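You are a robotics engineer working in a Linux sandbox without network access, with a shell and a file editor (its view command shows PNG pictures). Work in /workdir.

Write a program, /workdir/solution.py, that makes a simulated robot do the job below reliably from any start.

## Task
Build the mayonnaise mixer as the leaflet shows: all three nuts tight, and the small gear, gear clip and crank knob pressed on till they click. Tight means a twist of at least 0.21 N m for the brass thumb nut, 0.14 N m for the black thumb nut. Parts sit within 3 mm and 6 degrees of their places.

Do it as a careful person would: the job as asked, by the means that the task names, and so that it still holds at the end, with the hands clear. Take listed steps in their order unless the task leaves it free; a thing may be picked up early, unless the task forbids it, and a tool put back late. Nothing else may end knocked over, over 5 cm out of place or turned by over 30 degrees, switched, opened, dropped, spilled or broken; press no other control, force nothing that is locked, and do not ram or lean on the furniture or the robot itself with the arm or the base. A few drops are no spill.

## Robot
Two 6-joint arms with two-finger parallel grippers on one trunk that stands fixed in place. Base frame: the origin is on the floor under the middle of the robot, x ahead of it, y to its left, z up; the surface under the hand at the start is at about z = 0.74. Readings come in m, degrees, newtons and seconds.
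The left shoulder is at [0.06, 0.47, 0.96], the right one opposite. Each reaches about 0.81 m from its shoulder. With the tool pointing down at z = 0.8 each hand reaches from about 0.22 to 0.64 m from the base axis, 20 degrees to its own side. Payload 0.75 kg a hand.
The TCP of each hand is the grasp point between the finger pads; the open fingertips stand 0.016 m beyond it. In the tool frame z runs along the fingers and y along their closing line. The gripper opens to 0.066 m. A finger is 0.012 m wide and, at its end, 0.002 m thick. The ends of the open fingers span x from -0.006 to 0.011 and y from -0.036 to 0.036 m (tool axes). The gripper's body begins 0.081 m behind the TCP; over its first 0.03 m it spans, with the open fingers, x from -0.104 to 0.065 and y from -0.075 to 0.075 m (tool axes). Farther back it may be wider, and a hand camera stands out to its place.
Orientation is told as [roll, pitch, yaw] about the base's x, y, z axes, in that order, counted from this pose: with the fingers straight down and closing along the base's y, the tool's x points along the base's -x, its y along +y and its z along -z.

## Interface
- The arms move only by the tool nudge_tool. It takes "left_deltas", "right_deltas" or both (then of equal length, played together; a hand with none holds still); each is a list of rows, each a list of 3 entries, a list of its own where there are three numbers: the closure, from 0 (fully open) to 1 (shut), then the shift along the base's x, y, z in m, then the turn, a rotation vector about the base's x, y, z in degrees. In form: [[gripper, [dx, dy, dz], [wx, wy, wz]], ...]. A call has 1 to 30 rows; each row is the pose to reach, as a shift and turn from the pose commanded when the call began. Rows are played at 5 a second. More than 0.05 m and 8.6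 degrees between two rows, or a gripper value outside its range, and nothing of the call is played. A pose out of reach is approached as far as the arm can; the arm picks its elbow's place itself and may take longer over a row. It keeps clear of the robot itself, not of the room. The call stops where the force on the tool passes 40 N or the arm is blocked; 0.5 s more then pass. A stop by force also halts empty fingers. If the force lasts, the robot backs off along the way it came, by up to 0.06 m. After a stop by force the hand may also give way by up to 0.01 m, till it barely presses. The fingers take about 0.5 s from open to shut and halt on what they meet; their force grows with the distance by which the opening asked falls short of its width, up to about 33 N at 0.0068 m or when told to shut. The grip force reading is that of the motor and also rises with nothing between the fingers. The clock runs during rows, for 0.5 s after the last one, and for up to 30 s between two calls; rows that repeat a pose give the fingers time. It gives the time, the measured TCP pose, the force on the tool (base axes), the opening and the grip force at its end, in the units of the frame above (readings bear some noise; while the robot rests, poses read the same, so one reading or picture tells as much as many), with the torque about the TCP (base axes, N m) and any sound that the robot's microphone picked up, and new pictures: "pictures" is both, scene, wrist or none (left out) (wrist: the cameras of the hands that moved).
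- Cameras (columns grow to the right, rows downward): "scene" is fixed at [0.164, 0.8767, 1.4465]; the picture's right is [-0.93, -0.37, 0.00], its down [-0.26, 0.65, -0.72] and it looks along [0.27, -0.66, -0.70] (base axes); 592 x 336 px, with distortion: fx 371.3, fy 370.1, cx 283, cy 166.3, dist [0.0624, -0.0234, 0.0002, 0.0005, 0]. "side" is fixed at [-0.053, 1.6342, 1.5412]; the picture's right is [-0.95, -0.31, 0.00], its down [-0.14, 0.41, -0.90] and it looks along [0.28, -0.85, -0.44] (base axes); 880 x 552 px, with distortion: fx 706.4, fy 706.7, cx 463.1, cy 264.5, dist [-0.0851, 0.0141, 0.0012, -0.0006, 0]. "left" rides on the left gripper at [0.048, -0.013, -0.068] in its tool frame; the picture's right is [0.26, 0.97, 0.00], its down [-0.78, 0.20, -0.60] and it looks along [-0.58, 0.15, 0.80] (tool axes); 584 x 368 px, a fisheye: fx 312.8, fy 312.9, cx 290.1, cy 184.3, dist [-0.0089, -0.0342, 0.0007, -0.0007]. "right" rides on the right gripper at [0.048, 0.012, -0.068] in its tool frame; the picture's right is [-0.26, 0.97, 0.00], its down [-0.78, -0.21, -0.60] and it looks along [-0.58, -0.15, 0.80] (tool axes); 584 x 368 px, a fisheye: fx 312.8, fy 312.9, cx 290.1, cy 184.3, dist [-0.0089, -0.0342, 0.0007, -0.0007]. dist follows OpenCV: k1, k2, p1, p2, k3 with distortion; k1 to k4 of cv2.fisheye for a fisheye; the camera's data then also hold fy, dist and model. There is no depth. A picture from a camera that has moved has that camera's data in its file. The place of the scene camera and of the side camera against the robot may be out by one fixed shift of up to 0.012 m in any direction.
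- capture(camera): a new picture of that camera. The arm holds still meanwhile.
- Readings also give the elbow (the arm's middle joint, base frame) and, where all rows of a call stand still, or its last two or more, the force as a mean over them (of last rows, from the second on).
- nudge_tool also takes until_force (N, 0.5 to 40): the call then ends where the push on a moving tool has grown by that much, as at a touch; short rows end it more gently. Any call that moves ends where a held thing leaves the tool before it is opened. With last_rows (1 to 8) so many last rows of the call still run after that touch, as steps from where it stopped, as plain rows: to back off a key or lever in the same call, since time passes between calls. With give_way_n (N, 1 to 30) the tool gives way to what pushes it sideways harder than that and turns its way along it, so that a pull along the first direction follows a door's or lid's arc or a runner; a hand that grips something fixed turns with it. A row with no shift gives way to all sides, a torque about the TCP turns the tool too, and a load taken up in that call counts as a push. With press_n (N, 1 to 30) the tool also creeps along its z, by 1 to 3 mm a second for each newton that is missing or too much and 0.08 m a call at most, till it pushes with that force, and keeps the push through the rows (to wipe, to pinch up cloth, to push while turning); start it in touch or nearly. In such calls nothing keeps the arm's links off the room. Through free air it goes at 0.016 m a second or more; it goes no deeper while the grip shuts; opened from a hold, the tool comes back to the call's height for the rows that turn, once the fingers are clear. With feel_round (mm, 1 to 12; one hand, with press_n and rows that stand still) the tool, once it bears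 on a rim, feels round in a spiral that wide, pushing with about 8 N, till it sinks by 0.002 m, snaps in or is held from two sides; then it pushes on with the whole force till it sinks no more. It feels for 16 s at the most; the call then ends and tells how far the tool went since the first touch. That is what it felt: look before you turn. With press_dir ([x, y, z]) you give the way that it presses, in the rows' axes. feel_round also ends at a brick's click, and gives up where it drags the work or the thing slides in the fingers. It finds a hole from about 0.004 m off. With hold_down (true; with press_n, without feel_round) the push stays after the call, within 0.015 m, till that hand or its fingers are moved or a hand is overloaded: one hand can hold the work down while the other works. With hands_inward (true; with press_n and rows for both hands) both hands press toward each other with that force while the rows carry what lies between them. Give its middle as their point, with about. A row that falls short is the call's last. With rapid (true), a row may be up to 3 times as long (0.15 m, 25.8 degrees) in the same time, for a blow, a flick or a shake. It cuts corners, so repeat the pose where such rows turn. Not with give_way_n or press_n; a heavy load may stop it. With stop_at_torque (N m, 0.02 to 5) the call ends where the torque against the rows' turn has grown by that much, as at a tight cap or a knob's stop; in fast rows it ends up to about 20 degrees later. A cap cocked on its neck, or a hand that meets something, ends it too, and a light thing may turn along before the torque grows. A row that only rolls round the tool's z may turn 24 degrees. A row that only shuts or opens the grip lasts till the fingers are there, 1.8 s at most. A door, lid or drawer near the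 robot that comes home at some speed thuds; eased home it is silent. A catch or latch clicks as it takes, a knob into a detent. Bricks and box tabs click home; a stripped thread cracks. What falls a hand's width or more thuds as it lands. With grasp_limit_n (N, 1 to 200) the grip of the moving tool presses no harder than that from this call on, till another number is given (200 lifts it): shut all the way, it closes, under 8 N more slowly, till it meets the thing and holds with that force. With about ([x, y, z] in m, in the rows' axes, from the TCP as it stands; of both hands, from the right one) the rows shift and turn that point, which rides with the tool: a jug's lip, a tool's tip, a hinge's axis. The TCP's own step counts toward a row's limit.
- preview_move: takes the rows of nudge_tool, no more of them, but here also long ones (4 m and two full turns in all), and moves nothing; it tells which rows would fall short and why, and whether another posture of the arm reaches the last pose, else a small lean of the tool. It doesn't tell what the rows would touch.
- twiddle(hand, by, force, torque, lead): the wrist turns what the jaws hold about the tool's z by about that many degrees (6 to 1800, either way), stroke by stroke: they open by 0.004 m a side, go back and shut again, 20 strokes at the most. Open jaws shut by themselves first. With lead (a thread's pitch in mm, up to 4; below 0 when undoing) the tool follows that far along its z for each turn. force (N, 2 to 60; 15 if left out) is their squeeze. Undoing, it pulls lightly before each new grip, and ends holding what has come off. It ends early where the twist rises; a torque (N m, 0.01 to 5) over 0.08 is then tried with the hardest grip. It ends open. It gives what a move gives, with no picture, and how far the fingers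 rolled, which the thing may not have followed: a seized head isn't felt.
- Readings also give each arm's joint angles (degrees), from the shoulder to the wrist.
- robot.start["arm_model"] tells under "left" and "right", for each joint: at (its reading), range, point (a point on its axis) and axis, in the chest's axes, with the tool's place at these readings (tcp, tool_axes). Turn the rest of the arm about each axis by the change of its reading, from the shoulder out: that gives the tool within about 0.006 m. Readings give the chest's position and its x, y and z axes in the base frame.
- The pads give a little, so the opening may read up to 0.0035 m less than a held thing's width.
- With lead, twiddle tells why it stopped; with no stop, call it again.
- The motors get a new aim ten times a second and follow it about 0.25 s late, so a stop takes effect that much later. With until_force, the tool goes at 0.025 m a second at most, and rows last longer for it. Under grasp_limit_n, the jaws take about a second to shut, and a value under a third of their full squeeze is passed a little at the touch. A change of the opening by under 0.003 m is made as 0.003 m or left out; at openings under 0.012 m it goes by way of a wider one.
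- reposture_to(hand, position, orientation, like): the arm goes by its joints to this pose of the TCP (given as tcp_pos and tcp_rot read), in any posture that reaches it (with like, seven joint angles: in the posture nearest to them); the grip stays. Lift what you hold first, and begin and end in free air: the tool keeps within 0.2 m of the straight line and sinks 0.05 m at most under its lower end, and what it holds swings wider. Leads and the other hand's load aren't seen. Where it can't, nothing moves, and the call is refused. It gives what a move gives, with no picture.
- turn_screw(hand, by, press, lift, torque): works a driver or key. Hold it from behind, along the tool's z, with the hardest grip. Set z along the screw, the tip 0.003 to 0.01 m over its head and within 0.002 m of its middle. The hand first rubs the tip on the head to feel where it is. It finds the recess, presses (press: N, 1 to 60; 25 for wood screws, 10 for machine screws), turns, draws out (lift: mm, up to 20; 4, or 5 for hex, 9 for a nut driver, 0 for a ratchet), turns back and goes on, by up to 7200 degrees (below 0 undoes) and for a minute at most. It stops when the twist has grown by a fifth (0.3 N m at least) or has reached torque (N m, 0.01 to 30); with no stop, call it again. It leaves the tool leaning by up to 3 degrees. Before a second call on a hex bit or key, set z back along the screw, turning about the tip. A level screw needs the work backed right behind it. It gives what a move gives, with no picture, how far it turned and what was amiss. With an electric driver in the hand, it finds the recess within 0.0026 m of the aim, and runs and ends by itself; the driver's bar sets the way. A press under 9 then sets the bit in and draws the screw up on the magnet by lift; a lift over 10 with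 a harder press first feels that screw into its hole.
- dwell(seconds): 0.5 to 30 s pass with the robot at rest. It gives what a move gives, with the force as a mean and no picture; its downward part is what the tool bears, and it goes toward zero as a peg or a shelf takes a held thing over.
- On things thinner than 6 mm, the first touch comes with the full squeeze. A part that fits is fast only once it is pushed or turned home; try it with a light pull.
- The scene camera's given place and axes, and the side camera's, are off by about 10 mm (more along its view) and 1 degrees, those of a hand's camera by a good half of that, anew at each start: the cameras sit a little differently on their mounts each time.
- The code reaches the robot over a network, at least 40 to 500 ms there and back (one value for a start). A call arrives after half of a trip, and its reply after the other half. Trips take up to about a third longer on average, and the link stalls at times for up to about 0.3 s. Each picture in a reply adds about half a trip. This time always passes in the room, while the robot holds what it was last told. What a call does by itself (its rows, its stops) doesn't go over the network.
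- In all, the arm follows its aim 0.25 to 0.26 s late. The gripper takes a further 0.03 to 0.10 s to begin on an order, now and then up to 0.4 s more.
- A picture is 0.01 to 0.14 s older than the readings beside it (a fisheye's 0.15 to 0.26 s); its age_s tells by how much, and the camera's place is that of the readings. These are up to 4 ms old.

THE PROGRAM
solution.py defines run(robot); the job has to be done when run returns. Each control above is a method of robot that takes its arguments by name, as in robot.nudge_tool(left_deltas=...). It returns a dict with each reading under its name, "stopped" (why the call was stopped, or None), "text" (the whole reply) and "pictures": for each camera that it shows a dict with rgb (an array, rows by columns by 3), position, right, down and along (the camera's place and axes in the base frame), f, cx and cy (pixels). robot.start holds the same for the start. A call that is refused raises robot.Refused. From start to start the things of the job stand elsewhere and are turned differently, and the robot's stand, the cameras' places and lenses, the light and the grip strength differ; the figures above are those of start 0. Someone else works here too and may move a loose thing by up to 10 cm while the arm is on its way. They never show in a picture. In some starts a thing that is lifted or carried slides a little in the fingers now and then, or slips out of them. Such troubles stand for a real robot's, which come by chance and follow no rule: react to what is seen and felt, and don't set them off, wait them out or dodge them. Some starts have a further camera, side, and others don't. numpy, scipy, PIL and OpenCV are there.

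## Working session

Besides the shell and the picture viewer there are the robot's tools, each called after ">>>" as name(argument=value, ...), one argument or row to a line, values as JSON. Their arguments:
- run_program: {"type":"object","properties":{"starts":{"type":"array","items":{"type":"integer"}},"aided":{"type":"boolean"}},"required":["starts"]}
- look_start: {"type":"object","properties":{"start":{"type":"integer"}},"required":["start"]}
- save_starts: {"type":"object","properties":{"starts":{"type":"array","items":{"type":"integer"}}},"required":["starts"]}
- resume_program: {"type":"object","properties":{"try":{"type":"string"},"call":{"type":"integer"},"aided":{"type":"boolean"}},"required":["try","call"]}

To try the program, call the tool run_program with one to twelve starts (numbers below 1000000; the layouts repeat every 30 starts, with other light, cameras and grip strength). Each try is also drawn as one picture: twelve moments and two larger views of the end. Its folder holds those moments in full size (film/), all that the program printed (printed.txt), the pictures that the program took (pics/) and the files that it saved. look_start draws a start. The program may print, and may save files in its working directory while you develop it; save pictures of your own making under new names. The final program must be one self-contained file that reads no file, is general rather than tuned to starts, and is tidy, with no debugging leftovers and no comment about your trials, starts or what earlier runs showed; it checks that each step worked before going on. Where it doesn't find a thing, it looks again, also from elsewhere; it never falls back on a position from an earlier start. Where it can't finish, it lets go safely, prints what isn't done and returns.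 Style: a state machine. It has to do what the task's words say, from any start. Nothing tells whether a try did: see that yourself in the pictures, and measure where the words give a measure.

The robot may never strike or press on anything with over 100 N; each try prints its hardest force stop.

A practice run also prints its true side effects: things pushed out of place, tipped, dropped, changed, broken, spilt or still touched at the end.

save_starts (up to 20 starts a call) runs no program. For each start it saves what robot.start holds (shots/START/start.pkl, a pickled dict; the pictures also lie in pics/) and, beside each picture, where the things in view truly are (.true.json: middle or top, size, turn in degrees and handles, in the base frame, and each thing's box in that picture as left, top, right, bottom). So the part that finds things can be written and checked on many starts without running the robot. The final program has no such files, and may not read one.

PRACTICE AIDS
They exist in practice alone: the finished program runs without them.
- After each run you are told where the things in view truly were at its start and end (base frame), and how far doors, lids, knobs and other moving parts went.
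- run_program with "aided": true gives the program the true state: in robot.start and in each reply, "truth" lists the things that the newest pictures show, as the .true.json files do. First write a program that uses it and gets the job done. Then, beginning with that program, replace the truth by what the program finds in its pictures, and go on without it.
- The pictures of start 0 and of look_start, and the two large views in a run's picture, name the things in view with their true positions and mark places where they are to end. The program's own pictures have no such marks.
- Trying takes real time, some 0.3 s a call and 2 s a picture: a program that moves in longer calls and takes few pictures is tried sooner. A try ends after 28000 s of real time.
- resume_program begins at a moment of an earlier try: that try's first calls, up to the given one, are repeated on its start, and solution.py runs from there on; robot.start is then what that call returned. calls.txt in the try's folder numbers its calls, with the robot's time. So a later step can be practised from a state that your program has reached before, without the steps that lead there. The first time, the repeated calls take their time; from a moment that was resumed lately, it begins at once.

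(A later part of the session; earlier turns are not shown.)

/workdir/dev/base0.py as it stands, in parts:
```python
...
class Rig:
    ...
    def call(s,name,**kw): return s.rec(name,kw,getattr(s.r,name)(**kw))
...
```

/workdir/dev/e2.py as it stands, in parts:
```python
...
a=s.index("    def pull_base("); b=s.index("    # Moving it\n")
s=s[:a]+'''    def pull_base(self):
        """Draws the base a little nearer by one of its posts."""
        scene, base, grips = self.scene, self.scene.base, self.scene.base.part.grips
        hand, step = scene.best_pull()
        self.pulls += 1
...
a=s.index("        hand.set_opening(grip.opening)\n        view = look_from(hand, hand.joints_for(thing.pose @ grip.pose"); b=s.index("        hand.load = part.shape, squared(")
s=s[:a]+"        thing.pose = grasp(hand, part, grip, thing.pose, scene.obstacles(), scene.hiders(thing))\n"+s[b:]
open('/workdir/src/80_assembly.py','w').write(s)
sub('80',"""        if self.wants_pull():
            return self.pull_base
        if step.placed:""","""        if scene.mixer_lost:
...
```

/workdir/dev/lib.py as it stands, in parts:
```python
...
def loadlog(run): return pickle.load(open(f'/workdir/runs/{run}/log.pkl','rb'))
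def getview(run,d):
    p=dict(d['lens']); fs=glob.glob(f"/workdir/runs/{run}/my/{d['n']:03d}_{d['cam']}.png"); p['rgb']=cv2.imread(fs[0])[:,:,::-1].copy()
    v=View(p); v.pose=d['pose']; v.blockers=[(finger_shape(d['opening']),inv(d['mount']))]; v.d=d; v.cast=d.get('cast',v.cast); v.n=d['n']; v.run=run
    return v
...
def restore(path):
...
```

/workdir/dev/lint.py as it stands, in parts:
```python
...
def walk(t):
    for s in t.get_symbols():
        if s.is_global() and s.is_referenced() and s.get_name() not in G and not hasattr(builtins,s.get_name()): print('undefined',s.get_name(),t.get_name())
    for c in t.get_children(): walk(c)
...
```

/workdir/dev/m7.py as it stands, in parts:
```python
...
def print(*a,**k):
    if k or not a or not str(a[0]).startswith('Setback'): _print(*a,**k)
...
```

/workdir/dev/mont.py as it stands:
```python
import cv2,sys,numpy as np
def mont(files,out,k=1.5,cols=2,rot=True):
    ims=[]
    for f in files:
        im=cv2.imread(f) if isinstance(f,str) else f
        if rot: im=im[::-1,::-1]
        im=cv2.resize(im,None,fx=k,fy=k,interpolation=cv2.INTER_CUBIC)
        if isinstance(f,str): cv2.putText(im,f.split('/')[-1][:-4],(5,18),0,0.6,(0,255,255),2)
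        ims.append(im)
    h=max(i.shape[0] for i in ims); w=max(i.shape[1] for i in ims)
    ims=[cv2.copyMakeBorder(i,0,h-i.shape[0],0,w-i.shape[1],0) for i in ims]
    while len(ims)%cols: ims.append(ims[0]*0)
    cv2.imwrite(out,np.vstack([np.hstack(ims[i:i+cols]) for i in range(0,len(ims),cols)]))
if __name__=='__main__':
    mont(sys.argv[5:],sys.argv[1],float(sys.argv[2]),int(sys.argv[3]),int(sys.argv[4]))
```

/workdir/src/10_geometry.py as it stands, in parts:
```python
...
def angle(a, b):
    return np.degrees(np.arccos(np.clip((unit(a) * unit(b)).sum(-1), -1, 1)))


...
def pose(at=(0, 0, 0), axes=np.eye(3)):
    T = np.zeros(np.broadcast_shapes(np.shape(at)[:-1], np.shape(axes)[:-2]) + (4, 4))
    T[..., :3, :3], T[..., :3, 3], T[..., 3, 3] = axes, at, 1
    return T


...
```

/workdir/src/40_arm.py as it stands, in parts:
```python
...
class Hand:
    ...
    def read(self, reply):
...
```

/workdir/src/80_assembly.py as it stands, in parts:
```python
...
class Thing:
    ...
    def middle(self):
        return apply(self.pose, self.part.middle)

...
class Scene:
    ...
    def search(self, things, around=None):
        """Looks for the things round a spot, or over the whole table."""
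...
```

```bash
cd /workdir; for d in runs/036_*; do echo == $d; grep -h "SETBACK\|DROP\|SKIPPED" $d/log.txt | cut -c1-170 | uniq -f2 -c | head -14; done; cat dev/m7.py
```

```text
== runs/036_start333
      1 [0 0s cpu1] TO DROP ['black nut', 'clip']
      1 [408 1052s cpu152] DROP clip [-68. -55. 164.] TRUE [-62 -42  25] z [18 32] tilt 180
      1 [408 1052s cpu152] SETBACK dropped on purpose
      1 [416 1073s cpu153] SKIPPED clip TRUE [-62 -42  25] z [18 32] tilt 180
      1 [451 1143s cpu158] DROP black nut [-108.   31.  215.] TRUE [-104   97    7] z [ 0 15] tilt 180
      1 [451 1143s cpu158] SETBACK dropped on purpose
      1 [459 1166s cpu160] SKIPPED black nut TRUE [-104   97    7] z [ 0 15] tilt 180
      1 [470 1195s cpu161] SETBACK the fingers are held up at the knob
== runs/036_start334
      1 [0 0s cpu1] TO DROP ['clip', 'black nut']
      1 [131 424s cpu142] SETBACK the fingers missed the brass nut
      1 [137 442s cpu144] SETBACK the brass nut is not where it was
      1 [141 452s cpu144] SKIPPED brass nut TRUE [-126 -339    7] z [ 0 15] tilt 0
      1 [294 880s cpu154] DROP clip [-83. -18. 180.] TRUE [-89 -14   7] z [ 0 14] tilt 0
      1 [294 880s cpu154] SETBACK dropped on purpose
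      1 [302 904s cpu155] SKIPPED clip TRUE [-89 -14   7] z [ 0 14] tilt 0
      1 [335 988s cpu161] DROP black nut [-112.   28.  205.] TRUE [-109   56    7] z [ 0 15] tilt 180
      1 [335 988s cpu161] SETBACK dropped on purpose
      1 [343 1013s cpu162] SKIPPED black nut TRUE [-109   56    7] z [ 0 15] tilt 180
== runs/036_start335
      1 [0 0s cpu1] TO DROP ['small gear', 'brass nut']
      1 [138 452s cpu134] SETBACK the right hand did not get through (stopped in row 6 (right hand): the held thing left the tool; the commanded pose is now the measured one)
      1 [143 465s cpu135] SKIPPED brass nut TRUE [   3 -382    7] z [ 0 15] tilt 0
      1 [265 841s cpu155] DROP small gear [183. -53. 182.] TRUE [129   6   0] z [-21  21] tilt 115
      1 [265 841s cpu155] SETBACK dropped on purpose
      1 [270 855s cpu156] SKIPPED small gear TRUE [129   6   0] z [-21  21] tilt 115
      1 [573 1601s cpu182] SETBACK the needle is not where it was
      1 [577 1614s cpu184] SKIPPED needle TRUE [-51  48 147] z [117 177] tilt 3
== runs/036_start336
      1 [0 0s cpu1] TO DROP ['small gear', 'oil dripper']
      1 [348 997s cpu170] DROP small gear [ 67. -58. 156.] TRUE [ 65 -57  28] z [18 39] tilt 0
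      1 [348 997s cpu170] SETBACK dropped on purpose
      1 [356 1019s cpu172] SKIPPED small gear TRUE [ 65 -57  28] z [18 39] tilt 0
      1 [590 1574s cpu192] DROP oil dripper [-128.  257.  159.] TRUE [-135  218   15] z [-1 31] tilt 87
      1 [590 1574s cpu192] SETBACK dropped on purpose
      1 [595 1587s cpu193] SKIPPED oil dripper TRUE [-135  218   15] z [-1 31] tilt 87
      1 [643 1707s cpu198] SETBACK the needle is not in its place
      1 [649 1734s cpu201] SETBACK the oil dripper is not where it was
      1 [681 1836s cpu209] SKIPPED oil dripper TRUE [-135  218   15] z [-1 31] tilt 87
      1 [683 1845s cpu209] SETBACK the needle is not in its place
      1 [689 1869s cpu212] SETBACK the oil dripper is not where it was
      1 [696 1892s cpu214] SKIPPED oil dripper TRUE [-135  218   15] z [-1 31] tilt 87
== runs/036_start337
      1 [0 0s cpu1] TO DROP ['small gear', 'black nut']
      1 [366 921s cpu132] DROP small gear [ 43. -57. 158.] TRUE [ 181 -247    0] z [-23  23] tilt 115
      1 [366 921s cpu132] SETBACK dropped on purpose
      1 [375 951s cpu133] SKIPPED small gear TRUE [ 181 -247    0] z [-23  23] tilt 115
      1 [488 1192s cpu143] DROP black nut [-29. -44. 181.] TRUE [-52 -70 125] z [118 133] tilt 0
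      1 [488 1192s cpu143] SETBACK dropped on purpose
      1 [496 1213s cpu145] SKIPPED black nut TRUE [-52 -70 125] z [118 133] tilt 0
== runs/036_start343
      1 [0 0s cpu1] TO DROP ['black nut', 'needle']
      1 [464 1110s cpu145] DROP black nut [ 42.  15. 188.] TRUE [-34 331  14] z [-5 32] tilt 90
      1 [464 1110s cpu145] SETBACK dropped on purpose
      1 [472 1130s cpu147] SKIPPED black nut TRUE [-33 330  14] z [-5 32] tilt 90
      1 [571 1352s cpu158] DROP needle [ 17.  77. 215.] TRUE [59 70 24] z [ 9 38] tilt 83
      1 [571 1352s cpu158] SETBACK dropped on purpose
      1 [579 1370s cpu160] SKIPPED needle TRUE [-29  27 147] z [116 178] tilt 4
== runs/036_start345
      1 [0 0s cpu1] TO DROP ['small gear', 'black nut']
      1 [368 1006s cpu140] DROP small gear [ 39. -41. 160.] TRUE [ 86 -65  30] z [ 7 53] tilt 115
      1 [368 1006s cpu140] SETBACK dropped on purpose
      1 [376 1027s cpu142] SKIPPED small gear TRUE [ 86 -65  30] z [ 7 53] tilt 115
      1 [460 1200s cpu152] DROP black nut [-25.  29. 188.] TRUE [-40  38 125] z [118 133] tilt 0
      1 [460 1200s cpu152] SETBACK dropped on purpose
      1 [468 1222s cpu154] SKIPPED black nut TRUE [-40  38 125] z [118 133] tilt 0
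      1 [507 1316s cpu159] SETBACK the oil dripper does not go on
== runs/036_start347
      1 [0 0s cpu1] TO DROP ['small gear', 'brass nut']
      1 [133 397s cpu143] DROP brass nut [  31. -211.  217.] TRUE [-153 -397    7] z [ 0 15] tilt 0
      1 [133 397s cpu143] SETBACK dropped on purpose
      1 [138 409s cpu144] SKIPPED brass nut TRUE [-153 -397    7] z [ 0 15] tilt 0
      1 [232 670s cpu149] DROP small gear [  52. -114.  137.] TRUE [ -36 -178   12] z [-11  35] tilt 115
      1 [232 670s cpu149] SETBACK dropped on purpose
      1 [240 691s cpu151] SKIPPED small gear TRUE [ -36 -178   12] z [-11  35] tilt 115
      1 [288 804s cpu158] SETBACK the large gear is not where it was
      1 [292 815s cpu159] SKIPPED large gear TRUE [-116 -312   11] z [ 0 23] tilt 0
      1 [474 1182s cpu164] SETBACK the fingers missed the knob
      1 [497 1230s cpu167] SETBACK the knob is not in its place
      1 [501 1245s cpu168] SETBACK the knob is not in its place
      1 [511 1280s cpu170] SKIPPED knob TRUE [198  63  -2] z [-18  15] tilt 85
== runs/036_start349
      1 [0 0s cpu1] TO DROP ['black nut', 'brass nut']
      1 [268 678s cpu142] DROP brass nut [  -3. -186.  135.] TRUE [  27 -139    7] z [ 0 15] tilt 180
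      1 [268 678s cpu142] SETBACK dropped on purpose
      1 [273 689s cpu143] SKIPPED brass nut TRUE [  27 -139    7] z [ 0 15] tilt 180
      1 [381 920s cpu154] DROP black nut [-76.  30. 201.] TRUE [-458  740 -720] z [-739 -702] tilt 108
      1 [381 920s cpu154] SETBACK dropped on purpose
      1 [390 946s cpu156] SKIPPED black nut TRUE [-1244  1549  -745] z [-752 -737] tilt 0
== runs/036_start351
      1 [0 0s cpu1] TO DROP ['black nut', 'clip']
      1 [177 516s cpu144] SETBACK the needle is not where it was
      1 [415 1203s cpu165] DROP clip [ 22. -10. 216.] TRUE [  8 -26 138] z [127 148] tilt 27
      1 [415 1203s cpu165] SETBACK dropped on purpose
      1 [423 1226s cpu167] SKIPPED clip TRUE [  8 -26 138] z [127 148] tilt 27
      1 [453 1295s cpu173] DROP black nut [-92.  34. 124.] TRUE [-1202   624  -738] z [-757 -719] tilt 90
      1 [453 1295s cpu173] SETBACK dropped on purpose
      1 [461 1319s cpu175] SKIPPED black nut TRUE [ 283 1701 -738] z [-757 -720] tilt 90
      1 [592 1625s cpu194] SKIPPED needle TRUE [-48   3 147] z [116 178] tilt 3
== runs/036_start354
      1 [0 0s cpu1] TO DROP ['clip', 'brass nut']
      1 [309 725s cpu139] DROP brass nut [ -16. -326.  118.] TRUE [ -16 -328    7] z [ 0 15] tilt 0
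      1 [309 725s cpu139] SETBACK dropped on purpose
      1 [314 737s cpu140] SKIPPED brass nut TRUE [-15  87 125] z [118 133] tilt 0
      1 [374 871s cpu145] DROP clip [-36. -10. 177.] TRUE [-95 -73   8] z [-2 19] tilt 90
      1 [374 871s cpu145] SETBACK dropped on purpose
      1 [383 897s cpu147] SKIPPED clip TRUE [-95 -73   8] z [-2 19] tilt 90
      1 [386 911s cpu148] SETBACK there is no way to move the large gear
      1 [388 917s cpu150] SETBACK there is no way to move the large gear
      1 [390 926s cpu153] SETBACK there is no way to move the large gear
      1 [392 934s cpu155] SETBACK there is no way to move the large gear
      1 [392 934s cpu155] SETBACK the large gear is not where it was
      1 [396 946s cpu156] SKIPPED large gear TRUE [-116 -189   11] z [ 0 23] tilt 0
      1 [419 1005s cpu159] SETBACK the black nut is not before the fingers
== runs/036_start357
      1 [0 0s cpu1] TO DROP ['brass nut', 'knob']
      1 [98 302s cpu140] SETBACK the left arm did not get through (stopped in row 5 (left hand): the held thing left the tool; the commanded pose is now the measured one)
      1 [103 314s cpu141] SKIPPED collar TRUE [128 365   4] z [-18  26] tilt 11
      1 [138 394s cpu151] DROP brass nut [  28. -321.  170.] TRUE [  -8 -408    1] z [-21  23] tilt 58
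      1 [138 394s cpu151] SETBACK dropped on purpose
      1 [143 405s cpu152] SKIPPED brass nut TRUE [  -8 -408    1] z [-21  23] tilt 58
      1 [471 1112s cpu172] DROP knob [-45.  75. 206.] TRUE [-91  78  20] z [-3 42] tilt 114
      1 [471 1112s cpu172] SETBACK dropped on purpose
      1 [480 1136s cpu174] SKIPPED knob TRUE [-91  78  20] z [-3 42] tilt 114
_print=print
def print(*a,**k):
    if k or not a or not str(a[0]).startswith('Setback'): _print(*a,**k)
MOST_SETBACKS=12
_give_up=Assembly.give_up
def give_up(s):
    note('SKIPPED',s.step.part.name,truth_of(s,s.step,s.step.place[:3,3])); _give_up(s); s.step.done=True; SKIPPED.append(s.step.part.name)
    if s.step.pose is None: s.step.pose=s.step.place
    return s.choose_part if LOG.t<3700 else s.finish
Assembly.give_up=give_up; SKIPPED=[]; DROPS=[]
_bring=Assembly.bring_over
def bring_over(s,goal,rise,higher=12):
    th,hand=s.thing,s.hand
    if th not in DROPS or s.stopover or LOG.t>3000: return _bring(s,goal,rise,higher)
    DROPS.remove(th); got=[]
    hand.swing_through=lambda c,**k: (got.append(np.array(c)),{'stopped':None})[1]
    try: travel(hand,hand.joints_for(tool_for(hand,goal,rise+higher)),s.scene.obstacles())
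    finally: del hand.swing_through
    c=np.vstack([hand.joints,got[0]]); fine=np.concatenate([np.linspace(a,b,20,endpoint=False) for a,b in zip(c,c[1:])])
    d=np.r_[0,np.cumsum(np.linalg.norm(np.diff(hand.tool_at(fine)[:,:3,3],axis=0),axis=1))]; n=max(2,int(np.searchsorted(d,RNG.uniform(0.3,0.92)*d[-1])))
    hand.swing_through([fine[i] for i in range(20,n,20)]+[fine[n]])
    work_fingers(hand,s.grip.opening); work_fingers(hand,0,pictures='both')
    note('DROP',th.part.name,(hand.tool@hand.load[1])[:3,3].round(),truth_of(s,th,hand.tool[:3,3]*(1,1,0)))
    raise Trouble('dropped on purpose')
Assembly.bring_over=bring_over
def main(robot):
    global RNG
    RNG=np.random.default_rng(int(1e4*sum(map(abs,robot.start['left_tcp_pos']+robot.start['right_tcp_pos']))))
    job,state=begin(robot); T=job.scene.things
    w=np.array([0,0,0,0,0,2,2,5,1,4,0,4,1,0.5,0.5,1,1]); DROPS.extend(T[k] for k in RNG.choice(len(T),2,False,w/w.sum()))
    note('TO DROP',[t.part.name for t in DROPS])
    for _ in range(5):
        try: job.run(state); break
        except Exception: note('CRASH',_tb.format_exc()); print(_tb.format_exc()[-300:]); state=job.give_up
    left=[t.part.name for t in job.scene.things if not t.done]+SKIPPED
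    print('Not done:',left) if left else print('built'); note('END',left)
```

```bash
cd /workdir; cat >> dev/lint.py <<'E'
# argument counts
defs={}
for c in ast.walk(tree):
    if isinstance(c,ast.ClassDef):
        for f in c.body:
            if isinstance(f,ast.FunctionDef): defs.setdefault(('m',f.name) if f.name!='__init__' else ('f',c.name),[]).append((f,1))
for f in tree.body:
    if isinstance(f,ast.FunctionDef): defs.setdefault(('f',f.name),[]).append((f,0))
def fits(call,f,skip):
    names=[a.arg for a in f.args.args][skip:]; need=names[:len(names)-len(f.args.defaults)]
    if any(isinstance(a,ast.Starred) for a in call.args) or any(k.arg is None for k in call.keywords): return True
    if len(call.args)>len(names) and not f.args.vararg: return False
    kw=[k.arg for k in call.keywords]
    if not f.args.kwarg and any(k not in names+[a.arg for a in f.args.kwonlyargs] for k in kw): return False
    if any(k in names[:len(call.args)] for k in kw): return False
    return all(n in kw for n in need[len(call.args):])
for c in ast.walk(tree):
    if isinstance(c,ast.Call):
        key=('f',c.func.id) if isinstance(c.func,ast.Name) else ('m',c.func.attr) if isinstance(c.func,ast.Attribute) else None
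        if key in defs and not any(fits(c,f,s) for f,s in defs[key]): print('ARGS',key,c.lineno)
E
cp -r old/src_k /tmp/bugsrc; python3 dev/build.py; python3 dev/lint.py; cat dev/build.py; cat dev/lg.sh; ls runs/036_start334; cat dev/see_test.py
```

```text
2464 lines
unread attrs set()
long []
[]
"""python3 dev/build.py [main.py] [run call] : src + harness + main -> solution.py ; no args: final build"""
import sys,glob,re
src=''.join(open(f).read() for f in sorted(glob.glob('/workdir/src/[0-9]*.py')))
if len(sys.argv)>1:
    src+=open('/workdir/dev/harness.py').read()
    if len(sys.argv)>2:
        import pickle
        class U(pickle.Unpickler): pass
        L=[]
        for run,n in zip(sys.argv[2::2],sys.argv[3::2]):
            c=[c for c in pickle.load(open(f'/workdir/runs/{run}/log.pkl','rb'))['calls'] if c['n']<=int(n) and 'left_tcp_pos' in c['rep']][-1]['rep']
            L.append((f'/workdir/runs/{run}',int(n),list(c['left_tcp_pos'])+list(c['right_tcp_pos'])))
        src+=f"RESUMES={L}\n"
    src+=open(sys.argv[1]).read()
else:
    out=[]; 
    for l in src.split('\n'):
        if re.match(r'\s*(note|checkpoint)\(',l): continue
        out.append(l)
    src='\n'.join(out).rstrip()+'\n'
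src="import os as _o\nfor _k in ('OMP_NUM_THREADS','OPENBLAS_NUM_THREADS'): _o.environ[_k]='1'\n"*(len(sys.argv)>1)+src
compile(src,'solution.py','exec'); open('/workdir/solution.py','w').write(src); print(len(src.split('\n')),'lines')
#!/bin/bash
# lg.sh run lo hi
awk -F'[[ ]' -v a=$2 -v b=$3 '$2>=a && $2<=b' /workdir/runs/$1/log.txt | sed -E 's/ cpu[0-9]+//; s/ [0-9]+s\]/]/; s/ +/ /g; s/np.float64//; s/array//' | grep -v "STATE \|\] route" | cut -c1-${4:-150}
calls.txt
ck
film
film.png
log.pkl
log.txt
my
pics
printed.txt
solution.py
"""see_test.py kind(search|spot|last|held) tag runs... : replays the looking of logged states; result in v/see/kind_tag_run.pkl"""
exec(open('/workdir/dev/lib.py').read())
from multiprocessing import Pool
VERBOSE=False
kind,tag=sys.argv[1:3]; os.makedirs('v/see',exist_ok=True)
ONLY=os.environ.get('ONLY')
STATE=dict(search='search_part',spot='look_at_part',last='take_part',held='fit_part')[kind]
def one(run):
    log=loadlog(run); O=true_origin(int(run.split('start')[1])); calls={c['n']:c for c in log['calls']}; views={(d['n'],d['cam']):d for d in log['views']}
    S=[(int(l[1:].split()[0]),l.split('STATE ')[1].split()[0]) for l in open(f'runs/{run}/log.txt') if 'STATE ' in l]; out=[]
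    for i,(n,st) in enumerate(S):
        if st!=STATE or i+1==len(S) or S[i+1][0]==n: continue
        job,state=restore(f'runs/{run}/ck/{n}.pkl'); sc=job.scene; th=job.thing; part=th.part
        if state!=STATE or ONLY and part.name not in ONLY: continue
        ds=[d for (m,_),d in views.items() if (n<m<=S[i+1][0] if kind!='held' else m==n)]
        if not ds: continue
        m=max(d['n'] for d in ds[:(1 if kind=='last' else 2 if kind=='spot' else 99)])
        ts=[]
        for k in range(m,0,-1):
            ts=[t for t in calls.get(k,{'rep':{}})['rep'].get('truth',[]) if t['name']==TRUE.get(part.name,part.name)]
            if ts: break
        ts=[(np.array(t['centre'])*1000-O,t['tilt']) for t in ts]
        V=lambda ds:[getview(run,d) for d in ds]
        t0=time.process_time(); score=0
        if kind=='search':
            vs=V(ds); sc.look_over=lambda *a:vs; sc.look_at=lambda *a,**k:[]; th.searches+=1
            sc.search([th],th.missed_at[-1] if len(vs)<8 and th.missed_at else None); T=th.pose
        elif kind=='spot':
            vs=V(ds[:2]); others=sc.hiders(th)
            fit=best_fit(vs,part,[(1.0,th.pose)]+search_near(vs,part,th.middle,14,others,th.tilts),others); T,score=fit.pose,fit.score
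        elif kind=='last':
            fit=refit(V(ds[:1]),part,th.pose,sc.hiders(th),1.5,1.5); T,score=fit.pose,fit.score
        mid=None if T is None else apply(T,(part.shape.skin.min(0)+part.shape.skin.max(0))/2)
        c,tilt=min(ts,key=lambda t:norm(t[0]-(mid if mid is not None else 0))) if ts else (np.full(3,999.),0)
        out.append(dict(run=run,n=n,name=part.name,fell=th.fell,score=score,mid=mid,tilt=None if T is None else float(angle(T[:3,2],Z)),true=c,ttilt=tilt,views=len(ds),around=th.missed_at[-1] if th.missed_at else None,cpu=time.process_time()-t0))
    pickle.dump(out,open(f'v/see/{kind}_{tag}_{run}.pkl','wb'))
with Pool(2) as p: p.map(one,[r.split('/')[-1] for r in sys.argv[3:]],1)
```

```bash
cd /workdir; bash dev/lg.sh runs/036_start334 120 141 200 | head -40; echo; bash dev/lg.sh runs/036_start335 566 577 200 | head -20; grep -h "claim needle" runs/036_start335/log.txt | cut -c1-150; echo; bash dev/lg.sh runs/036_start347 280 292 200|head; grep -h "claim large" runs/036_start347/log.txt | cut -c1-150; echo; bash dev/lg.sh runs/036_start351 170 180 200|head;  grep -h "claim needle" runs/036_start351/log.txt | cut -c1-150; grep -h "claim brass" runs/036_start334/log.txt | cut -c1-150
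```

```text
[43 155s cpu105] claim needle 0.57 [123.9  491.98  -3.82] True
[43 155s cpu106] claim needle 0.41 [128.47 -47.4   13.89] True
[43 155s cpu106] claim needle 0.41 [-168.73  273.78    7.47] False

[43 134s cpu18] claim large gear 0.57 [-122.21 -254.38    6.11] True

[44 155s cpu100] claim needle 0.47 [-116.61  306.03    8.18] True
[44 155s cpu100] claim needle 0.42 [127.    40.58  17.74] True
[42 147s cpu26] claim brass nut 0.76 [-146.78 -265.65    9.44] True
[42 147s cpu26] claim brass nut 0.71 [   1.73 -387.6     9.44] Trueawk: fatal: cannot open file `/workdir/runs/runs/036_start334/log.txt' for reading: No such file or directory
awk: fatal: cannot open file `/workdir/runs/runs/036_start335/log.txt' for reading: No such file or directory
awk: fatal: cannot open file `/workdir/runs/runs/036_start347/log.txt' for reading: No such file or directory
awk: fatal: cannot open file `/workdir/runs/runs/036_start351/log.txt' for reading: No such file or directory
```

```bash
cd /workdir; export OMP_NUM_THREADS=1 OPENBLAS_NUM_THREADS=1; bash dev/lg.sh 036_start334 120 141 200 | head -30; echo; bash dev/lg.sh 036_start335 566 577 200 | head -8; echo; bash dev/lg.sh 036_start351 170 180 200|head -8; 
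cat > /tmp/chk.py <<'E'
exec(open('/workdir/dev/lib.py').read())
VERBOSE=True
for run,n in (('036_start337',488),('036_start345',460),('036_start351',415),('036_start334',137)):
    log=loadlog(run); views={(d['n'],d['cam']):d for d in log['views']}
    S=[(int(l[1:].split()[0]),l.split('STATE ')[1].split()[0]) for l in open(f'runs/{run}/log.txt') if 'STATE ' in l]
    i=next(i for i,(m,st) in enumerate(S) if m>=n and st=='search_part'); n=S[i][0]
    job,state=restore(f'runs/{run}/ck/{n}.pkl'); sc=job.scene; th=job.thing; print(run,n,state,th.part.name)
    vs=[getview(run,d) for (m,_),d in views.items() if n<m<=S[i+1][0]]; print(len(vs))
    sc.look_over=lambda *a:vs[:4]; sc.look_at=lambda *a,**k:vs[4:]; th.searches+=1
    t=time.process_time(); sc.search([th],th.missed_at[-1]); print(None if th.pose is None else (th.middle.round(),angle(th.pose[:3,2],Z)),time.process_time()-t)
E
python3 /tmp/chk.py
```

```text
[120] seating 6 [-0.29 -0.06 0.72 -0.17 -0.49 0.07]
[125] CHECK deck 0.82 1543 [-0.5 -0.41 0.49] 0.06 TRUE [ 34 -1 129] z [108 150] tilt 0
[127] spot brass nut 0.56 367 [ 0.77 -0.79 -1.11] 0.57 -1.19
[127] spot large gear 0.64 621 [ 0.68 0.55 -0.13] 0.35 -0.39
[127] plan right 3.5 least 1.18 1.45 lean -36 [ 0. 0. 10.5] 43.4
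[128] last look 0.66 196 [ 0.09 0.77 0.28 -0.76 -0.57 -0. ]
[131] gripped 0.0 29.4 [-0.67 0.19 1.44 0.07 -0.31 -0.19] 23.2
[131] SETBACK the fingers missed the brass nut
[135] spot brass nut 0.01 400 [-13.16 -15.49 5.56] 68.37 -0.01
[137] spot brass nut 0.01 379 [ -6.08 -16.11 4.92] 54.72 0.09
[137] SETBACK the brass nut is not where it was
[141] CRASH Traceback (most recent call last):
[141] SKIPPED brass nut TRUE [-126 -339 7] z [ 0 15] tilt 0

[568] mixer 0.82 472 [-0.05 0.56 1.14 -0.13 0.11 0.05] base [-3.16 0.89] 0.39
[568] CHECK needle 0.48 275 [ 0.11 1.91 -1.08] 2.47 TRUE [-51 48 147] z [117 177] tilt 3
[571] spot needle 0.08 439 [-12.97 9.11 -0.61] 98.27 0.18
[573] spot needle 0.11 457 [-16.64 12.17 -0.79] 94.07 0.51
[573] SETBACK the needle is not where it was
[577] CRASH Traceback (most recent call last):
[577] SKIPPED needle TRUE [-51 48 147] z [117 177] tilt 3

[170] put down [-0.4 0.5 -0.06 0.22 -0.33 -0.09]
[175] spot needle 0.1 405 [-15.05 9.14 -1.76] 97.22 -2.03
[177] spot needle 0.08 449 [-13.66 10.82 14.39] 63.64 11.01
[177] SETBACK the needle is not where it was
[180] spot deck 0.93 1717 [-0.8 0.79 0.23] 0.14 -0.05
[180] spot large gear 0.44 964 [-1.58 0.68 -0.69] 0.46 -1.02
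[180] plan right 2.19 least 1.09 1.1 lean 0 [26. 0. 5.] 58.2
036_start337 489 search_part black nut
7
claim black nut 0.72 [-34.66 -47.99 126.88] True
(array([-35., -48., 127.]), np.float64(0.0)) 8.622909716999999
036_start345 461 search_part black nut
7
claim black nut 0.72 [119.17 -65.93  13.7 ] True
(array([119., -66.,  14.]), np.float64(65.87335139916277)) 10.699571637000002
036_start351 416 search_part clip
7
None 12.036447706999997
036_start334 137 search_part brass nut
4
claim brass nut 0.7 [-126.14 -338.84    9.44] True
(array([-126., -339.,    9.]), np.float64(0.0)) 0.7777165990000015
```

```bash
cd /workdir; cat v/findA.txt v/findB2.txt | cut -c1-200 | tail -40; for d in runs/036_* runs/035_* runs/034_*; do echo $d $(grep -h "claim needle" $d/log.txt | head -4| sed -E 's/.*claim needle//; s/ +/ /g' | tr '\n' ';'); done; cat dev/find_test.py
```

```text
60 62s weak: | false: |
62 60s weak: | false: |
64 66s weak: needle 0.46 | false: clip 0.49[-157  355] | middle gear off 2 tilt 9/31
66 82s weak: needle 0.47 needle 0.45 | false: small gear 0.46[ 220 -172] |
38 80s weak: | false: |
70 99s weak: needle 0.37 | false: needle 0.33[134 144] needle 0.31[ 43 174] |
42 101s weak: needle 0.37 | false: |
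44 98s weak: needle 0.46 needle 0.35 | false: | needle off 28 tilt 107/83
46 153s weak: | false: |
48 772s weak: | false: | brass nut off 3 tilt 13/0 needle off 30 tilt 92/83
50 223s weak: needle 0.46 needle 0.45 | false: |
52 106s weak: | false: |
84 90s weak: needle 0.47 | false: |
56 87s weak: needle 0.46 needle 0.43 | false: clip 0.48[-183  361] clip 0.41[-60 426] | needle off 734 tilt 107/102
58 85s weak: | false: |
45 142s weak: knob 0.46 needle 0.39 | false: clip 0.43[-155  267] needle 0.37[107   4] needle 0.31[-117  -68] | needle off 30 tilt 103/83
47 795s weak: needle 0.44 | false: needle 0.42[  68 -391] |
49 248s weak: needle 0.40 needle 0.39 | false: clip 0.42[-151  299] needle 0.38[-151  385] | needle off 682 tilt 112/83
51 117s weak: lemon dripper 0.45 needle 0.33 | false: | needle off 145 tilt 13/3
53 93s weak: needle 0.44 | false: needle 0.42[-78 333] | needle off 453 tilt 68/83
85 90s weak: needle 0.42 small gear 0.40 | false: clip 0.44[-158  393] |
87 85s weak: large gear 0.46 | false: |
59 90s weak: large gear 0.34 | false: needle 0.49[-158 -406] |
runs/036_start333 0.72 [ 48.24 427.31 -3.82] True; 0.43 [-182.09 342.94 -2.39] True; 0.4 [ 80.82 -179.69 50.24] False;
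runs/036_start334 0.56 [-155.89 357.25 8.08] True; 0.46 [-165.52 242.48 8.02] True;
runs/036_start335 0.57 [123.9 491.98 -3.82] True; 0.41 [128.47 -47.4 13.89] True; 0.41 [-168.73 273.78 7.47] False;
runs/036_start336 0.54 [-86.26 327.49 8.2 ] True; 0.38 [-167.16 275.32 11.9 ] True; 0.34 [132.63 150.43 10.76] False; 0.32 [-79.91 668.52 -3.14] False;
runs/036_start337 0.67 [-161.38 383.92 8.61] True; 0.5 [-68.37 295.16 8.5 ] True;
runs/036_start343 0.52 [-66.17 366.37 9.41] True; 0.49 [-28.85 352.08 8.14] True;
runs/036_start345 0.52 [ 3.46 270.67 8.1 ] True; 0.41 [-152.97 266.68 12.57] True;
runs/036_start347 0.53 [-114.55 302.3 12.29] True; 0.45 [-18.22 361.54 10.96] True;
runs/036_start349 0.47 [-150.15 296.65 11.96] True; 0.47 [-154.34 384.99 8.56] True;
runs/036_start351 0.47 [-116.61 306.03 8.18] True; 0.42 [127. 40.58 17.74] True;
runs/036_start354 0.53 [-41.8 399.36 5.74] True; 0.48 [-153.76 371.81 8.38] True;
runs/036_start357 0.65 [-182.88 424.54 -2.13] True; 0.35 [ 31.39 321.87 10.54] True; 0.31 [-106.57 -86.51 50.24] False; 0.29 [-78.44 668.25 0.18] False;
runs/035_start300 0.51 [-10.93 415.77 -3.36] True; 0.46 [-43.36 516.69 1.4 ] True; 0.5 [-10.66 515.53 -3.02] True;
runs/035_start301 0.51 [-18.25 357.15 8.18] True; 0.45 [-18.36 268.09 8.19] True; 0.56 [ 87.72 179.52 8.26] True; 0.53 [ 25.04 45.84 128.84] False;
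runs/035_start302 0.56 [-122.42 362.5 8.2 ] True; 0.54 [-14.68 384.78 8.32] True;
runs/035_start303 0.65 [ 50.9 425.93 -3.35] True; 0.58 [-181.09 341.92 -2.42] True; 0.53 [-62.22 15.52 36.27] True; 0.61 [90.93 23.8 25.16] True;
runs/035_start304 0.43 [ 127.79 -104.99 17.42] True; 0.42 [-165.19 242.75 8.05] True; 0.25 [ 252.2 -210.4 37.94] True; 0.63 [-154.97 357.03 8.14] True;
runs/035_start305 0.59 [124.16 492.32 -3.84] True; 0.47 [-166.53 273.03 8.19] True; 0.42 [128.45 -47.37 14.08] False; 0.51 [262. 568.25 -0.78] True;
runs/035_start306 0.52 [-86.06 327.43 8.15] True; 0.48 [ 132.06 -261.76 10.95] True; 0.45 [-167.92 275.74 13.6 ] False; 0.44 [-98.8 -56.68 49.77] False;
runs/035_start307 0.55 [-162.69 385.42 8.6 ] True; 0.45 [-68.48 295.76 8.41] True; 0.48 [-65.97 308.08 8.18] True; 0.4 [-67.48 190.8 12.03] False;
runs/035_start309 0.39 [-81.05 248.39 8.17] True; 0.32 [-140.31 269.86 7.84] True; 0.26 [-209.14 296.83 38.01] False; 0.27 [-140.25 265.06 8.49] True;
runs/035_start314 0.43 [-100.53 270.25 8.27] True; 0.44 [-119.59 -69.4 50.01] True; 0.39 [-140.99 290.99 10.58] False; 0.26 [180.32 -86.35 41.46] False;
runs/035_start318 0.57 [-143.71 388.74 8.71] True; 0.55 [-96.75 318.67 8.49] True; 0.42 [-235.36 66.54 7.32] True; 0.41 [-134.7 94.64 8.91] True;
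runs/035_start322 0.52 [-94.02 343.48 7.99] True; 0.46 [-152.64 265.03 8.22] True; 0.44 [ 87.8 203.91 47.4 ] False;
runs/034_start300
runs/034_start301
runs/034_start302
runs/034_start303
runs/034_start304
runs/034_start305
runs/034_start306
runs/034_start307
runs/034_start309
runs/034_start314
runs/034_start318
runs/034_start322
"""find_test.py runs... : the survey's finding, offline, against the truth; saves runs/X/job.pkl"""
exec(open('/workdir/dev/lib.py').read())
claims=[]
def note(*a):
    if a[0]=='claim': claims.append(a)
for run in sys.argv[1:]:
    st=int(run.split('start')[1]); O=true_origin(st); log=loadlog(run); claims.clear(); t0=time.time()
    job=ck(run,'survey','') if int(run[:3])>23 else restore(sorted(glob.glob(f'runs/{run}/ck/*.pkl'),key=lambda f:int(os.path.basename(f)[:-4]))[0])[0]; scene=job.scene
    vs=getviews(run,lambda d:d['tag']=='survey' or isinstance(d['tag'],tuple) and d['tag'][0]=='survey')
    for v in vs: v.hand=[h for h in scene.hands if h.name==v.d['cam']][0]; v.cast=v.hand.cast
    scene.things=kit(); scene.base,scene.deck=scene.named('base'),scene.named('deck'); scene.mixer_lost=False; job.pulls=0; scene.look_over=lambda *a: vs; scene.search=lambda *a: None; job.survey(); del scene.look_over, scene.search; out=[]
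    for th in scene.things[1:]:
        if th.pose is None: out.append('MISSING '+th.part.name); continue
        c=apply(th.pose,(0,0,th.part.shape.skin[:,2].max()/2)); ts=[t for cl in log['calls'] for t in cl['rep'].get('truth',[]) if t['name']==TRUE.get(th.part.name,th.part.name)]
        t=min(ts,key=lambda t:norm(np.array(t['centre'])*1000-O-c)); d=norm(np.array(t['centre'])*1000-O-c); a=angle(th.pose[:3,2],Z)
        if th.part.name!='deck' and (d>7 or abs(a-t['tilt'])>12): out.append(f"{th.part.name} off {d:.0f} tilt {a:.0f}/{t['tilt']}")
    job.step=scene.things[0]
    with open(f'runs/{run}/job.pkl','wb') as f: _P(f).dump(job)
    print(st,f'{time.time()-t0:.0f}s','weak:',*[f'{c[1]} {c[2]:.2f}' for c in claims if c[4] and c[2]<0.47],'| false:',*[f'{c[1]} {c[2]:.2f}{c[3][:2].astype(int)}' for c in claims if not c[4] and c[2]>0.3],'|',*out,flush=True)
```

```bash
cd /workdir; cat src/65_finding.py
```

```text
# ----------------------------------------------------------------------------
# Finding the parts: their colours tell where to try, and their edges how they lie.
# ----------------------------------------------------------------------------
CLOTH_TINT, TRAY_TINT = (0.42, -0.68), (0.22, -0.13)
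DARK_PARTS = ('needle', 'clip', 'black nut')


def off_tray(at):
    return np.maximum(np.abs(at[..., 0] + 20) - 150, np.abs(at[..., 1]) - 400)


def base_among(others):
    return [pair for pair in others if pair[0] is BASE]


def on_base(at, others):
    """Which points are over the base, which is one of the (shape, pose) pairs."""
    return distances(at.reshape(-1, 3) * (1, 1, 0) + Z, base_among(others), 1.0).reshape(at.shape[:-1]) < 0


def ground_at(at, others=(), margin=0.0):
    """The height of the surface under a point."""
    return np.select([off_tray(at) > -margin, ~on_base(at, others), at[..., 2] < POST_TOP], [TABLE_TOP, 0.0, BASE_TOP], DECK_TOP)


def grounds(part, at, others):
    """The heights of the surfaces that the part may rest on about there. The deck has blocks under it."""
    return set(ground_at(at + 20 * np.array([X, Y, -X, -Y]), others)) | ({BLOCK_TOP} if part.name == 'deck' else set())


def above_ground(part, T, others):
    """How far the part is above what is under it. On the mixer it may rest on anything that is near its foot."""
    skin = apply(T, part.shape.skin)
    if on_base(skin, others).any() and skin[:, 2].min() > BASE_TOP - 3:
        foot = np.r_[apply(T, part.middle)[:2], skin[:, 2].min()]
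        return max(distances(foot[None], others, 60)[0] - 0.1 * part.size, 0.0)
    height = (skin[:, 2] - ground_at(skin, margin=3.0)).min()
    return min(height, height - BLOCK_TOP * (part.name == 'deck'), key=abs)


def rested(part, T, others):
    """The pose set right where it is all but upright, or all but on its ground."""
    if angle(T[:3, 2], Z) < 4:
        T = swing(T[:3, 2], Z, apply(T, part.middle)) @ T
    height = above_ground(part, T, others)
    return shift(z=-height) @ T if -5 < height < 2 else T


def tint_of(colours, cast):
    logs = np.log(colours + 6.0)
    return logs[..., ::2] - logs[..., 1:2] - cast


def likeness(tints, tint):
    """From 0 to 1. A colour may be paler or deeper than told, but its hue has to fit. Grey may be bluish."""
    off, depth = tints - tint, norm(tint)
    if tint == GREY:
        off = off - 0.7 * np.minimum(off @ unit(TRAY_TINT), 0)[..., None] * unit(TRAY_TINT)
    along = off @ unit(tint)
    return np.exp(-0.5 * ((along / (0.055 + 0.3 * depth)) ** 2 + ((off ** 2).sum(-1) - along ** 2) / (0.055 + 0.07 * depth) ** 2))


def in_sight(view, points, others=()):
    ok = view.inside(view.project(points))
    ok[ok] = ~hidden_in(view, points[ok], others)
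    return ok


def stands_out(colours, white):
    """From 0 to 1: how much darker the colours are than the white round them."""
    return 1 - np.exp(-(np.maximum(np.log((white[..., 1] + 6) / (colours[..., 1] + 6)), 0) / 0.55) ** 2)


def colour_cast(views):
    """The tint that the white table has in these pictures."""
    spots = np.column_stack(grid(np.arange(-200, 160, 10), np.arange(-560, 560, 10), [TABLE_TOP]))
    spots = spots[off_tray(spots) > 15]
    colours = np.concatenate([view.sample(view.project(spots)[None])[0][in_sight(view, spots)] for view in views])
    return np.median(tint_of(colours, 0), 0)


class Chart:
    """What several pictures show at each spot at some height over the surfaces that are under a level."""
    STEP = 2.5

    def __init__(self, views, low, high, others, level=0.0, height=9.0):
        self.views, self.raised = views, height > 20
        self.spots = np.stack(np.meshgrid(*(np.arange(a, b, self.STEP) for a, b in zip(low, high)), [level], indexing='ij'), -1)[:, :, 0]
        self.spots[..., 2] = ground_at(self.spots, others) + height
        self.layers = []
        borne = not level or (self.spots[..., 2] > level) & (distances(self.spots.reshape(-1, 3), others, 20) < 17).reshape(self.spots.shape[:2])
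        for view in views:
            way = view.pose[:3, 3] - self.spots
            weight = (250 * way[..., 2] / (way ** 2).sum(-1)) ** 4
            seen = borne & (np.linalg.norm(way[..., :2], axis=-1) < 1.4 * way[..., 2])
            seen[seen] = in_sight(view, self.spots[seen], base_among(others))
            small = view.reduced(0.5)
            around = cv2.morphologyEx(small.smooth, cv2.MORPH_CLOSE, cv2.getStructuringElement(cv2.MORPH_ELLIPSE, (17, 17)))
            here, around = (small.sample(small.project(self.spots), image)[seen] for image in (small.smooth, around))
            on_tray = (off_tray(self.spots - way * self.spots[..., 2:] / way[..., 2:])[seen] < -3) & (not level)
            self.layers.append((seen, weight[seen], tint_of(here, view.cast), np.maximum(stands_out(here, around), on_tray)))

    def share(self, tint):
        """For each spot, the share of the pictures that have that tint there. The bare table doesn't count as grey."""
        total, weights = np.zeros(self.spots.shape[:2]), np.full(self.spots.shape[:2], 0.03)
        for seen, weight, tints, not_table in self.layers:
            total[seen] += weight * likeness(tints, tint) * (not_table if tint == GREY else 1)
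            weights[seen] += weight
        return total / weights

    def free(self, others, margin=4):
        """The spots that none of the (shape, pose) pairs covers."""
        spots = self.spots.reshape(-1, 3)
        return np.all([distances(spots + up * Z, others, margin + 1) > margin for up in (-5, 7)], 0).reshape(self.spots.shape[:2])

    def blobs(self, part, count, others):
        """The spots that look most like the part's top. Shadows are grey too, so a grey spot has to stand out
        on all sides."""
        inner, outer = (np.linalg.norm((points - part.middle)[:, :2], axis=1) for points in (part.core, part.shape.skin))
        inner, outer = inner.min() - 3, outer.max()
        steps = np.arange(-int(outer / self.STEP) - 5, int(outer / self.STEP) + 6) * self.STEP
        offsets = np.stack(np.meshgrid(steps, steps), -1)
        out = np.abs(np.linalg.norm(offsets, axis=-1) - (inner + outer) / 2) - (outer - inner) / 2
        sectors = [(out > 4) & (out < 12) & (np.abs(wrap(heading(offsets) - way)) < 25) for way in range(0, 360, 30)]
        share = self.share(part.tint) * self.free(others)
        on, *beside = (cv2.filter2D(share, -1, area / area.sum()) for area in [out < 0] + sectors)
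        heat = on - 0.8 * (np.max(beside, 0) if part.tint == GREY else np.mean(beside, 0))
        peaks = (heat == cv2.dilate(heat, np.ones((len(steps) * 2 // 3,) * 2))) & (heat > max(0.01, 0.15 * heat.max()))
        return self.spots[peaks][np.argsort(-heat[peaks])[:count]]

    def outlines(self, part, count, others):
        """The spots where the outline of a part without a colour of its own matches best."""
        spots = self.spots[12::24, 12::24][self.free(others)[12::24, 12::24]]
        matches = [max(search_near(self.views, part, at, 32, others, (0,)), key=lambda match: match[0]) for at in spots]
        return [apply(T, part.middle) for _, T in sorted(matches, key=lambda match: -match[0])[:count]]

    def cloth(self, others):
        """The heap of cloth as a list of (shape, pose) pairs, empty if there is none."""
        cloth = (self.share(CLOTH_TINT) > 0.3) & self.free(others, 12)
        count, labels, stats, _ = cv2.connectedComponentsWithStats(cv2.morphologyEx(cloth.astype(np.uint8), cv2.MORPH_CLOSE, np.ones((5, 5))))
        if count < 2 or stats[1:, 4].max() * self.STEP ** 2 < 5000:
            return []
        spots = self.spots[labels == 1 + stats[1:, 4].argmax()]
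        rim = spots[(spots @ spin(2, np.arange(0, 360, 20))[:, :3, 0].T).argmax(0)] - spots.mean(0)
        return upright(Shape().hull(spots.mean(0) + np.vstack([0.95 * rim - 9 * Z, 0.85 * rim + 15 * Z, 0.5 * rim + 55 * Z])))


def attitudes(part, tilts, period):
    """The turns that the part may rest in, so close together that its outline moves by a few millimetres. On its
    side it lies on two teeth or wires."""
    phases = np.arange(0, period, min(period / 3, 5)) if period else np.zeros(1)
    return [spin(2, way) @ spin(1, tilt) @ spin(2, roll) for tilt in tilts
            for way in np.linspace(0, 360, max(1, int(np.sin(np.radians(tilt)) * part.size * 0.6)), endpoint=False)
            for roll in ([period / 2] if 45 < tilt < 135 else phases - way)]


def best_views(views, at, size, others, count=2):
    """The pictures that show most of what is round a spot, and from nearest."""
    points = at + size * np.column_stack(grid(*[(-0.5, 0, 0.5)] * 2, (0, 0.3)))
    worth = [in_sight(view, points, others).mean() ** 2 / norm(view.pose[:3, 3] - at) ** 2 for view in views]
    return [views[k] for k in np.argsort(worth)[::-1][:count]]


def rough_poses(views, part, at, radius, turns, others):
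    """For each turn of a part that rests near a spot: how well its outline matches at best, and its pose then."""
    grain = 3.0 if part.size > 200 else 0.85
    coarse = [view.reduced(min(1.0, norm(view.pose[:3, 3] - at) / view.focal[0] / grain)) for view in views]
    levels, others = grounds(part, at, others), in_the_way(views, part.shape, pose(at), others)
    steps = np.linspace(-radius, radius, 2 * int(radius / grain / 1.2) + 1)
    spots = np.column_stack([*grid(at[0] + steps, at[1] + steps), np.zeros(len(steps) ** 2)])
    level = np.mean([apply(R, part.shape.edges[:, :3])[:, 2].mean() - apply(R, part.shape.skin)[:, 2].min() for R in turns[::5]])
    matches = []
    for ground in levels:
        spots[:, 2] = ground + level
        slides = [view.project(spots) - view.project(spots[len(spots) // 2]) for view in coarse]
        reaches = [int(np.abs(slide).max()) + 1 for slide in slides]
        cells = [tuple(np.round(slide + reach).astype(int).T[::-1]) for slide, reach in zip(slides, reaches)]
        for R in turns:
            lying = R @ pose(-part.middle)
            lying = shift(z=-level - apply(lying, part.shape.skin)[:, 2].min()) @ lying
            total, weight = np.zeros(len(spots)), 0.1
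            for view, reach, cell in zip(coarse, reaches, cells):
                match, share = match_map(view, part.shape, pose(spots[len(spots) // 2]) @ lying, reach, others)
                total, weight = total + share * match[cell], weight + share
            matches.append((total.max() / weight, pose(spots[total.argmax()]) @ lying))
    return matches


def refit(views, part, guess, others, off=2.0, tilt=3.0, reach=6.0):
    doubt = [off, off, off, tilt, tilt, tilt if part.period else 0.1]
    return fit_shape(views, part.shape, guess, doubt, reach, others, pivot=part.middle)


def colour_fits(views, part, T, others):
    """How much of the part at that pose has the part's colour. On the white table or deck a dark part has to stand out."""
    points, middle, fits = apply(T, part.core), apply(T, part.middle), []
    for view in views:
        colours, around = (view.sample(view.project(p)[None])[0] for p in (points, middle + 22 * spin(2, np.arange(0, 360, 20))[:, :3, 0]))
        like = likeness(tint_of(colours, view.cast), part.tint)
        if part.name in DARK_PARTS and (off_tray(middle) > 5 or middle[2] > POST_TOP):
            like *= stands_out(colours, np.percentile(around, 70, axis=0))
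        fits += list(like[in_sight(view, points, others)])
    return float(np.mean(fits)) if fits else 0.0


def turned_to_pin(views, gear, T, others):
    """The large gear's fit, turned by whole teeth so that its pin is where the pictures show it: it has edges,
    and its top is not red."""
    around = in_the_way(views, gear.shape, T, others) + [(Shape().tube(11.8, 10, 22).tube(4, 22, 32), T)]

    def evidence(T):
        top, total = apply(T, np.column_stack(grid(CRANK_PIN[0] + np.array([-1.5, 0, 1.5]), (-1.5, 0, 1.5), [22]))), 0.0
        for view in views:
            fit = fit_shape([view], PIN, T, [0.4] * 3 + [0.1] * 3, 2, around)
            red = np.clip(tint_of(view.sample(view.project(top)[None])[0], view.cast)[:, 0] - 0.2, 0, 0.5) * in_sight(view, top, around)
            total += (fit.score - 0.25) * fit.count / 90 - red.mean()
        return total
    poses = T @ spin(2, np.arange(0, 360, 11.25))
    return refit(views, gear, poses[np.argmax([evidence(pose) + 0.25 * (k == 0) for k, pose in enumerate(poses)])], others)


def grounded(views, part, fit, others):
    """A fit that has strayed from its ground counts less. It is also tried held to the ground, as pictures from
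    straight above hardly tell the height."""
    fits, height = [fit], above_ground(part, fit.pose, others)
    if abs(height) > 3:
        T = shift(z=-height) @ fit.pose
        fits.append(fit_shape(views, part.shape, T, [3, 3, 0.1, 3, 3, 3], 6, others, pivot=part.middle, axes=T[:3, :3].T))
    for fit in fits:
        height = above_ground(part, fit.pose, others)
        fit.score *= np.exp(-max((height - 3) / 10, (-height - 3) / 4, 0) ** 2)
    return max(fits, key=lambda fit: fit.score)


def best_fit(views, part, matches, others, count=5):
    """Fits the best of the rough poses. Its score is then that of edges and colour together."""
    fits = []
    for _, T in sorted(matches, key=lambda match: -match[0])[:count]:
        near = best_views(views, apply(T, part.middle), 0.6 * part.size, others)
        fit = refit(near, part, T, others, 3.0, 7.0, 14.0 if part.size > 200 else 8.0)
        if part.name == 'large gear':
            fit = turned_to_pin(near, part, fit.pose, others)
        fit = grounded(near, part, fit, others)
        fit.score *= min(1.0, fit.count / 160)
        if part.tint:
            fit.score *= min(1.0, colour_fits(near, part, fit.pose, others) / 0.4)
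        fits.append(fit)
    return max(fits, key=lambda fit: fit.score)


def search_near(views, part, at, radius, others, tilts):
    turns = attitudes(part, tilts, 11.25 if part.name == 'large gear' else part.period)
    return rough_poses(best_views(views, at, 0.6 * part.size, others), part, at, radius, turns, others)


def search_chart(chart, part, count, others, tilts):
    """The part's likely fits in the chart, best first. The search ends once so many of them are beyond doubt."""
    fits = []
    if chart.raised:
        if part.name != 'needle':
            return fits
        tilts = (0,)
    things = [pair for pair in others if pair[0] not in STANDS]
    spots = list(chart.blobs(part, 8, things) if part.tint else chart.outlines(part, 5, things))
    if part.name == 'beater' and max(tilts) > 45:
        spots += list(chart.blobs(PARTS['clip'], 8, things))    # its hub looks much like the clip
    for at in spots:
        matches = search_near(chart.views, part, at, min(8 + 0.2 * part.size, 45), others, tilts)
        if part.size > 140:
            matches = search_near(chart.views, part, apply(max(matches, key=lambda match: match[0])[1], part.middle), 10, others, tilts)
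        fits = apart(fits + [best_fit(chart.views, part, matches, others)], part)
        if part.tint != GREY and sum(fit.score > 0.45 for fit in fits) >= count:
            break
    return fits


def apart(fits, part):
    """The fits from best to worst, without those that overlap a better one."""
    kept = []
    for fit in sorted(fits, key=lambda fit: -fit.score):
        if not overlaps(part, fit.pose, [(part.shape, other.pose) for other in kept]):
            kept.append(fit)
    return kept


def overlaps(part, T, others):
    return (distances(apply(T, part.core), others, 1.0) < -0.5).mean() > 0.15


def find_leaflet(views):
    """The leaflet's pose, or None if it isn't behind the tray."""
    spots = np.column_stack(grid((195, 245, 295), np.arange(-300, 40, 50), [30]))
    matches = [match for at in spots for match in rough_poses(best_views(views, at, 100, ()), LEAFLET, at, 28, spin(2, np.arange(-20, 21, 4)), ())]
    fit = best_fit(views, LEAFLET, matches, ())
    note('leaflet', fit.score, fit.pose[:3, 3], heading(fit.pose[:3, 0]))
    return fit.pose if fit.score > 0.3 else None
```

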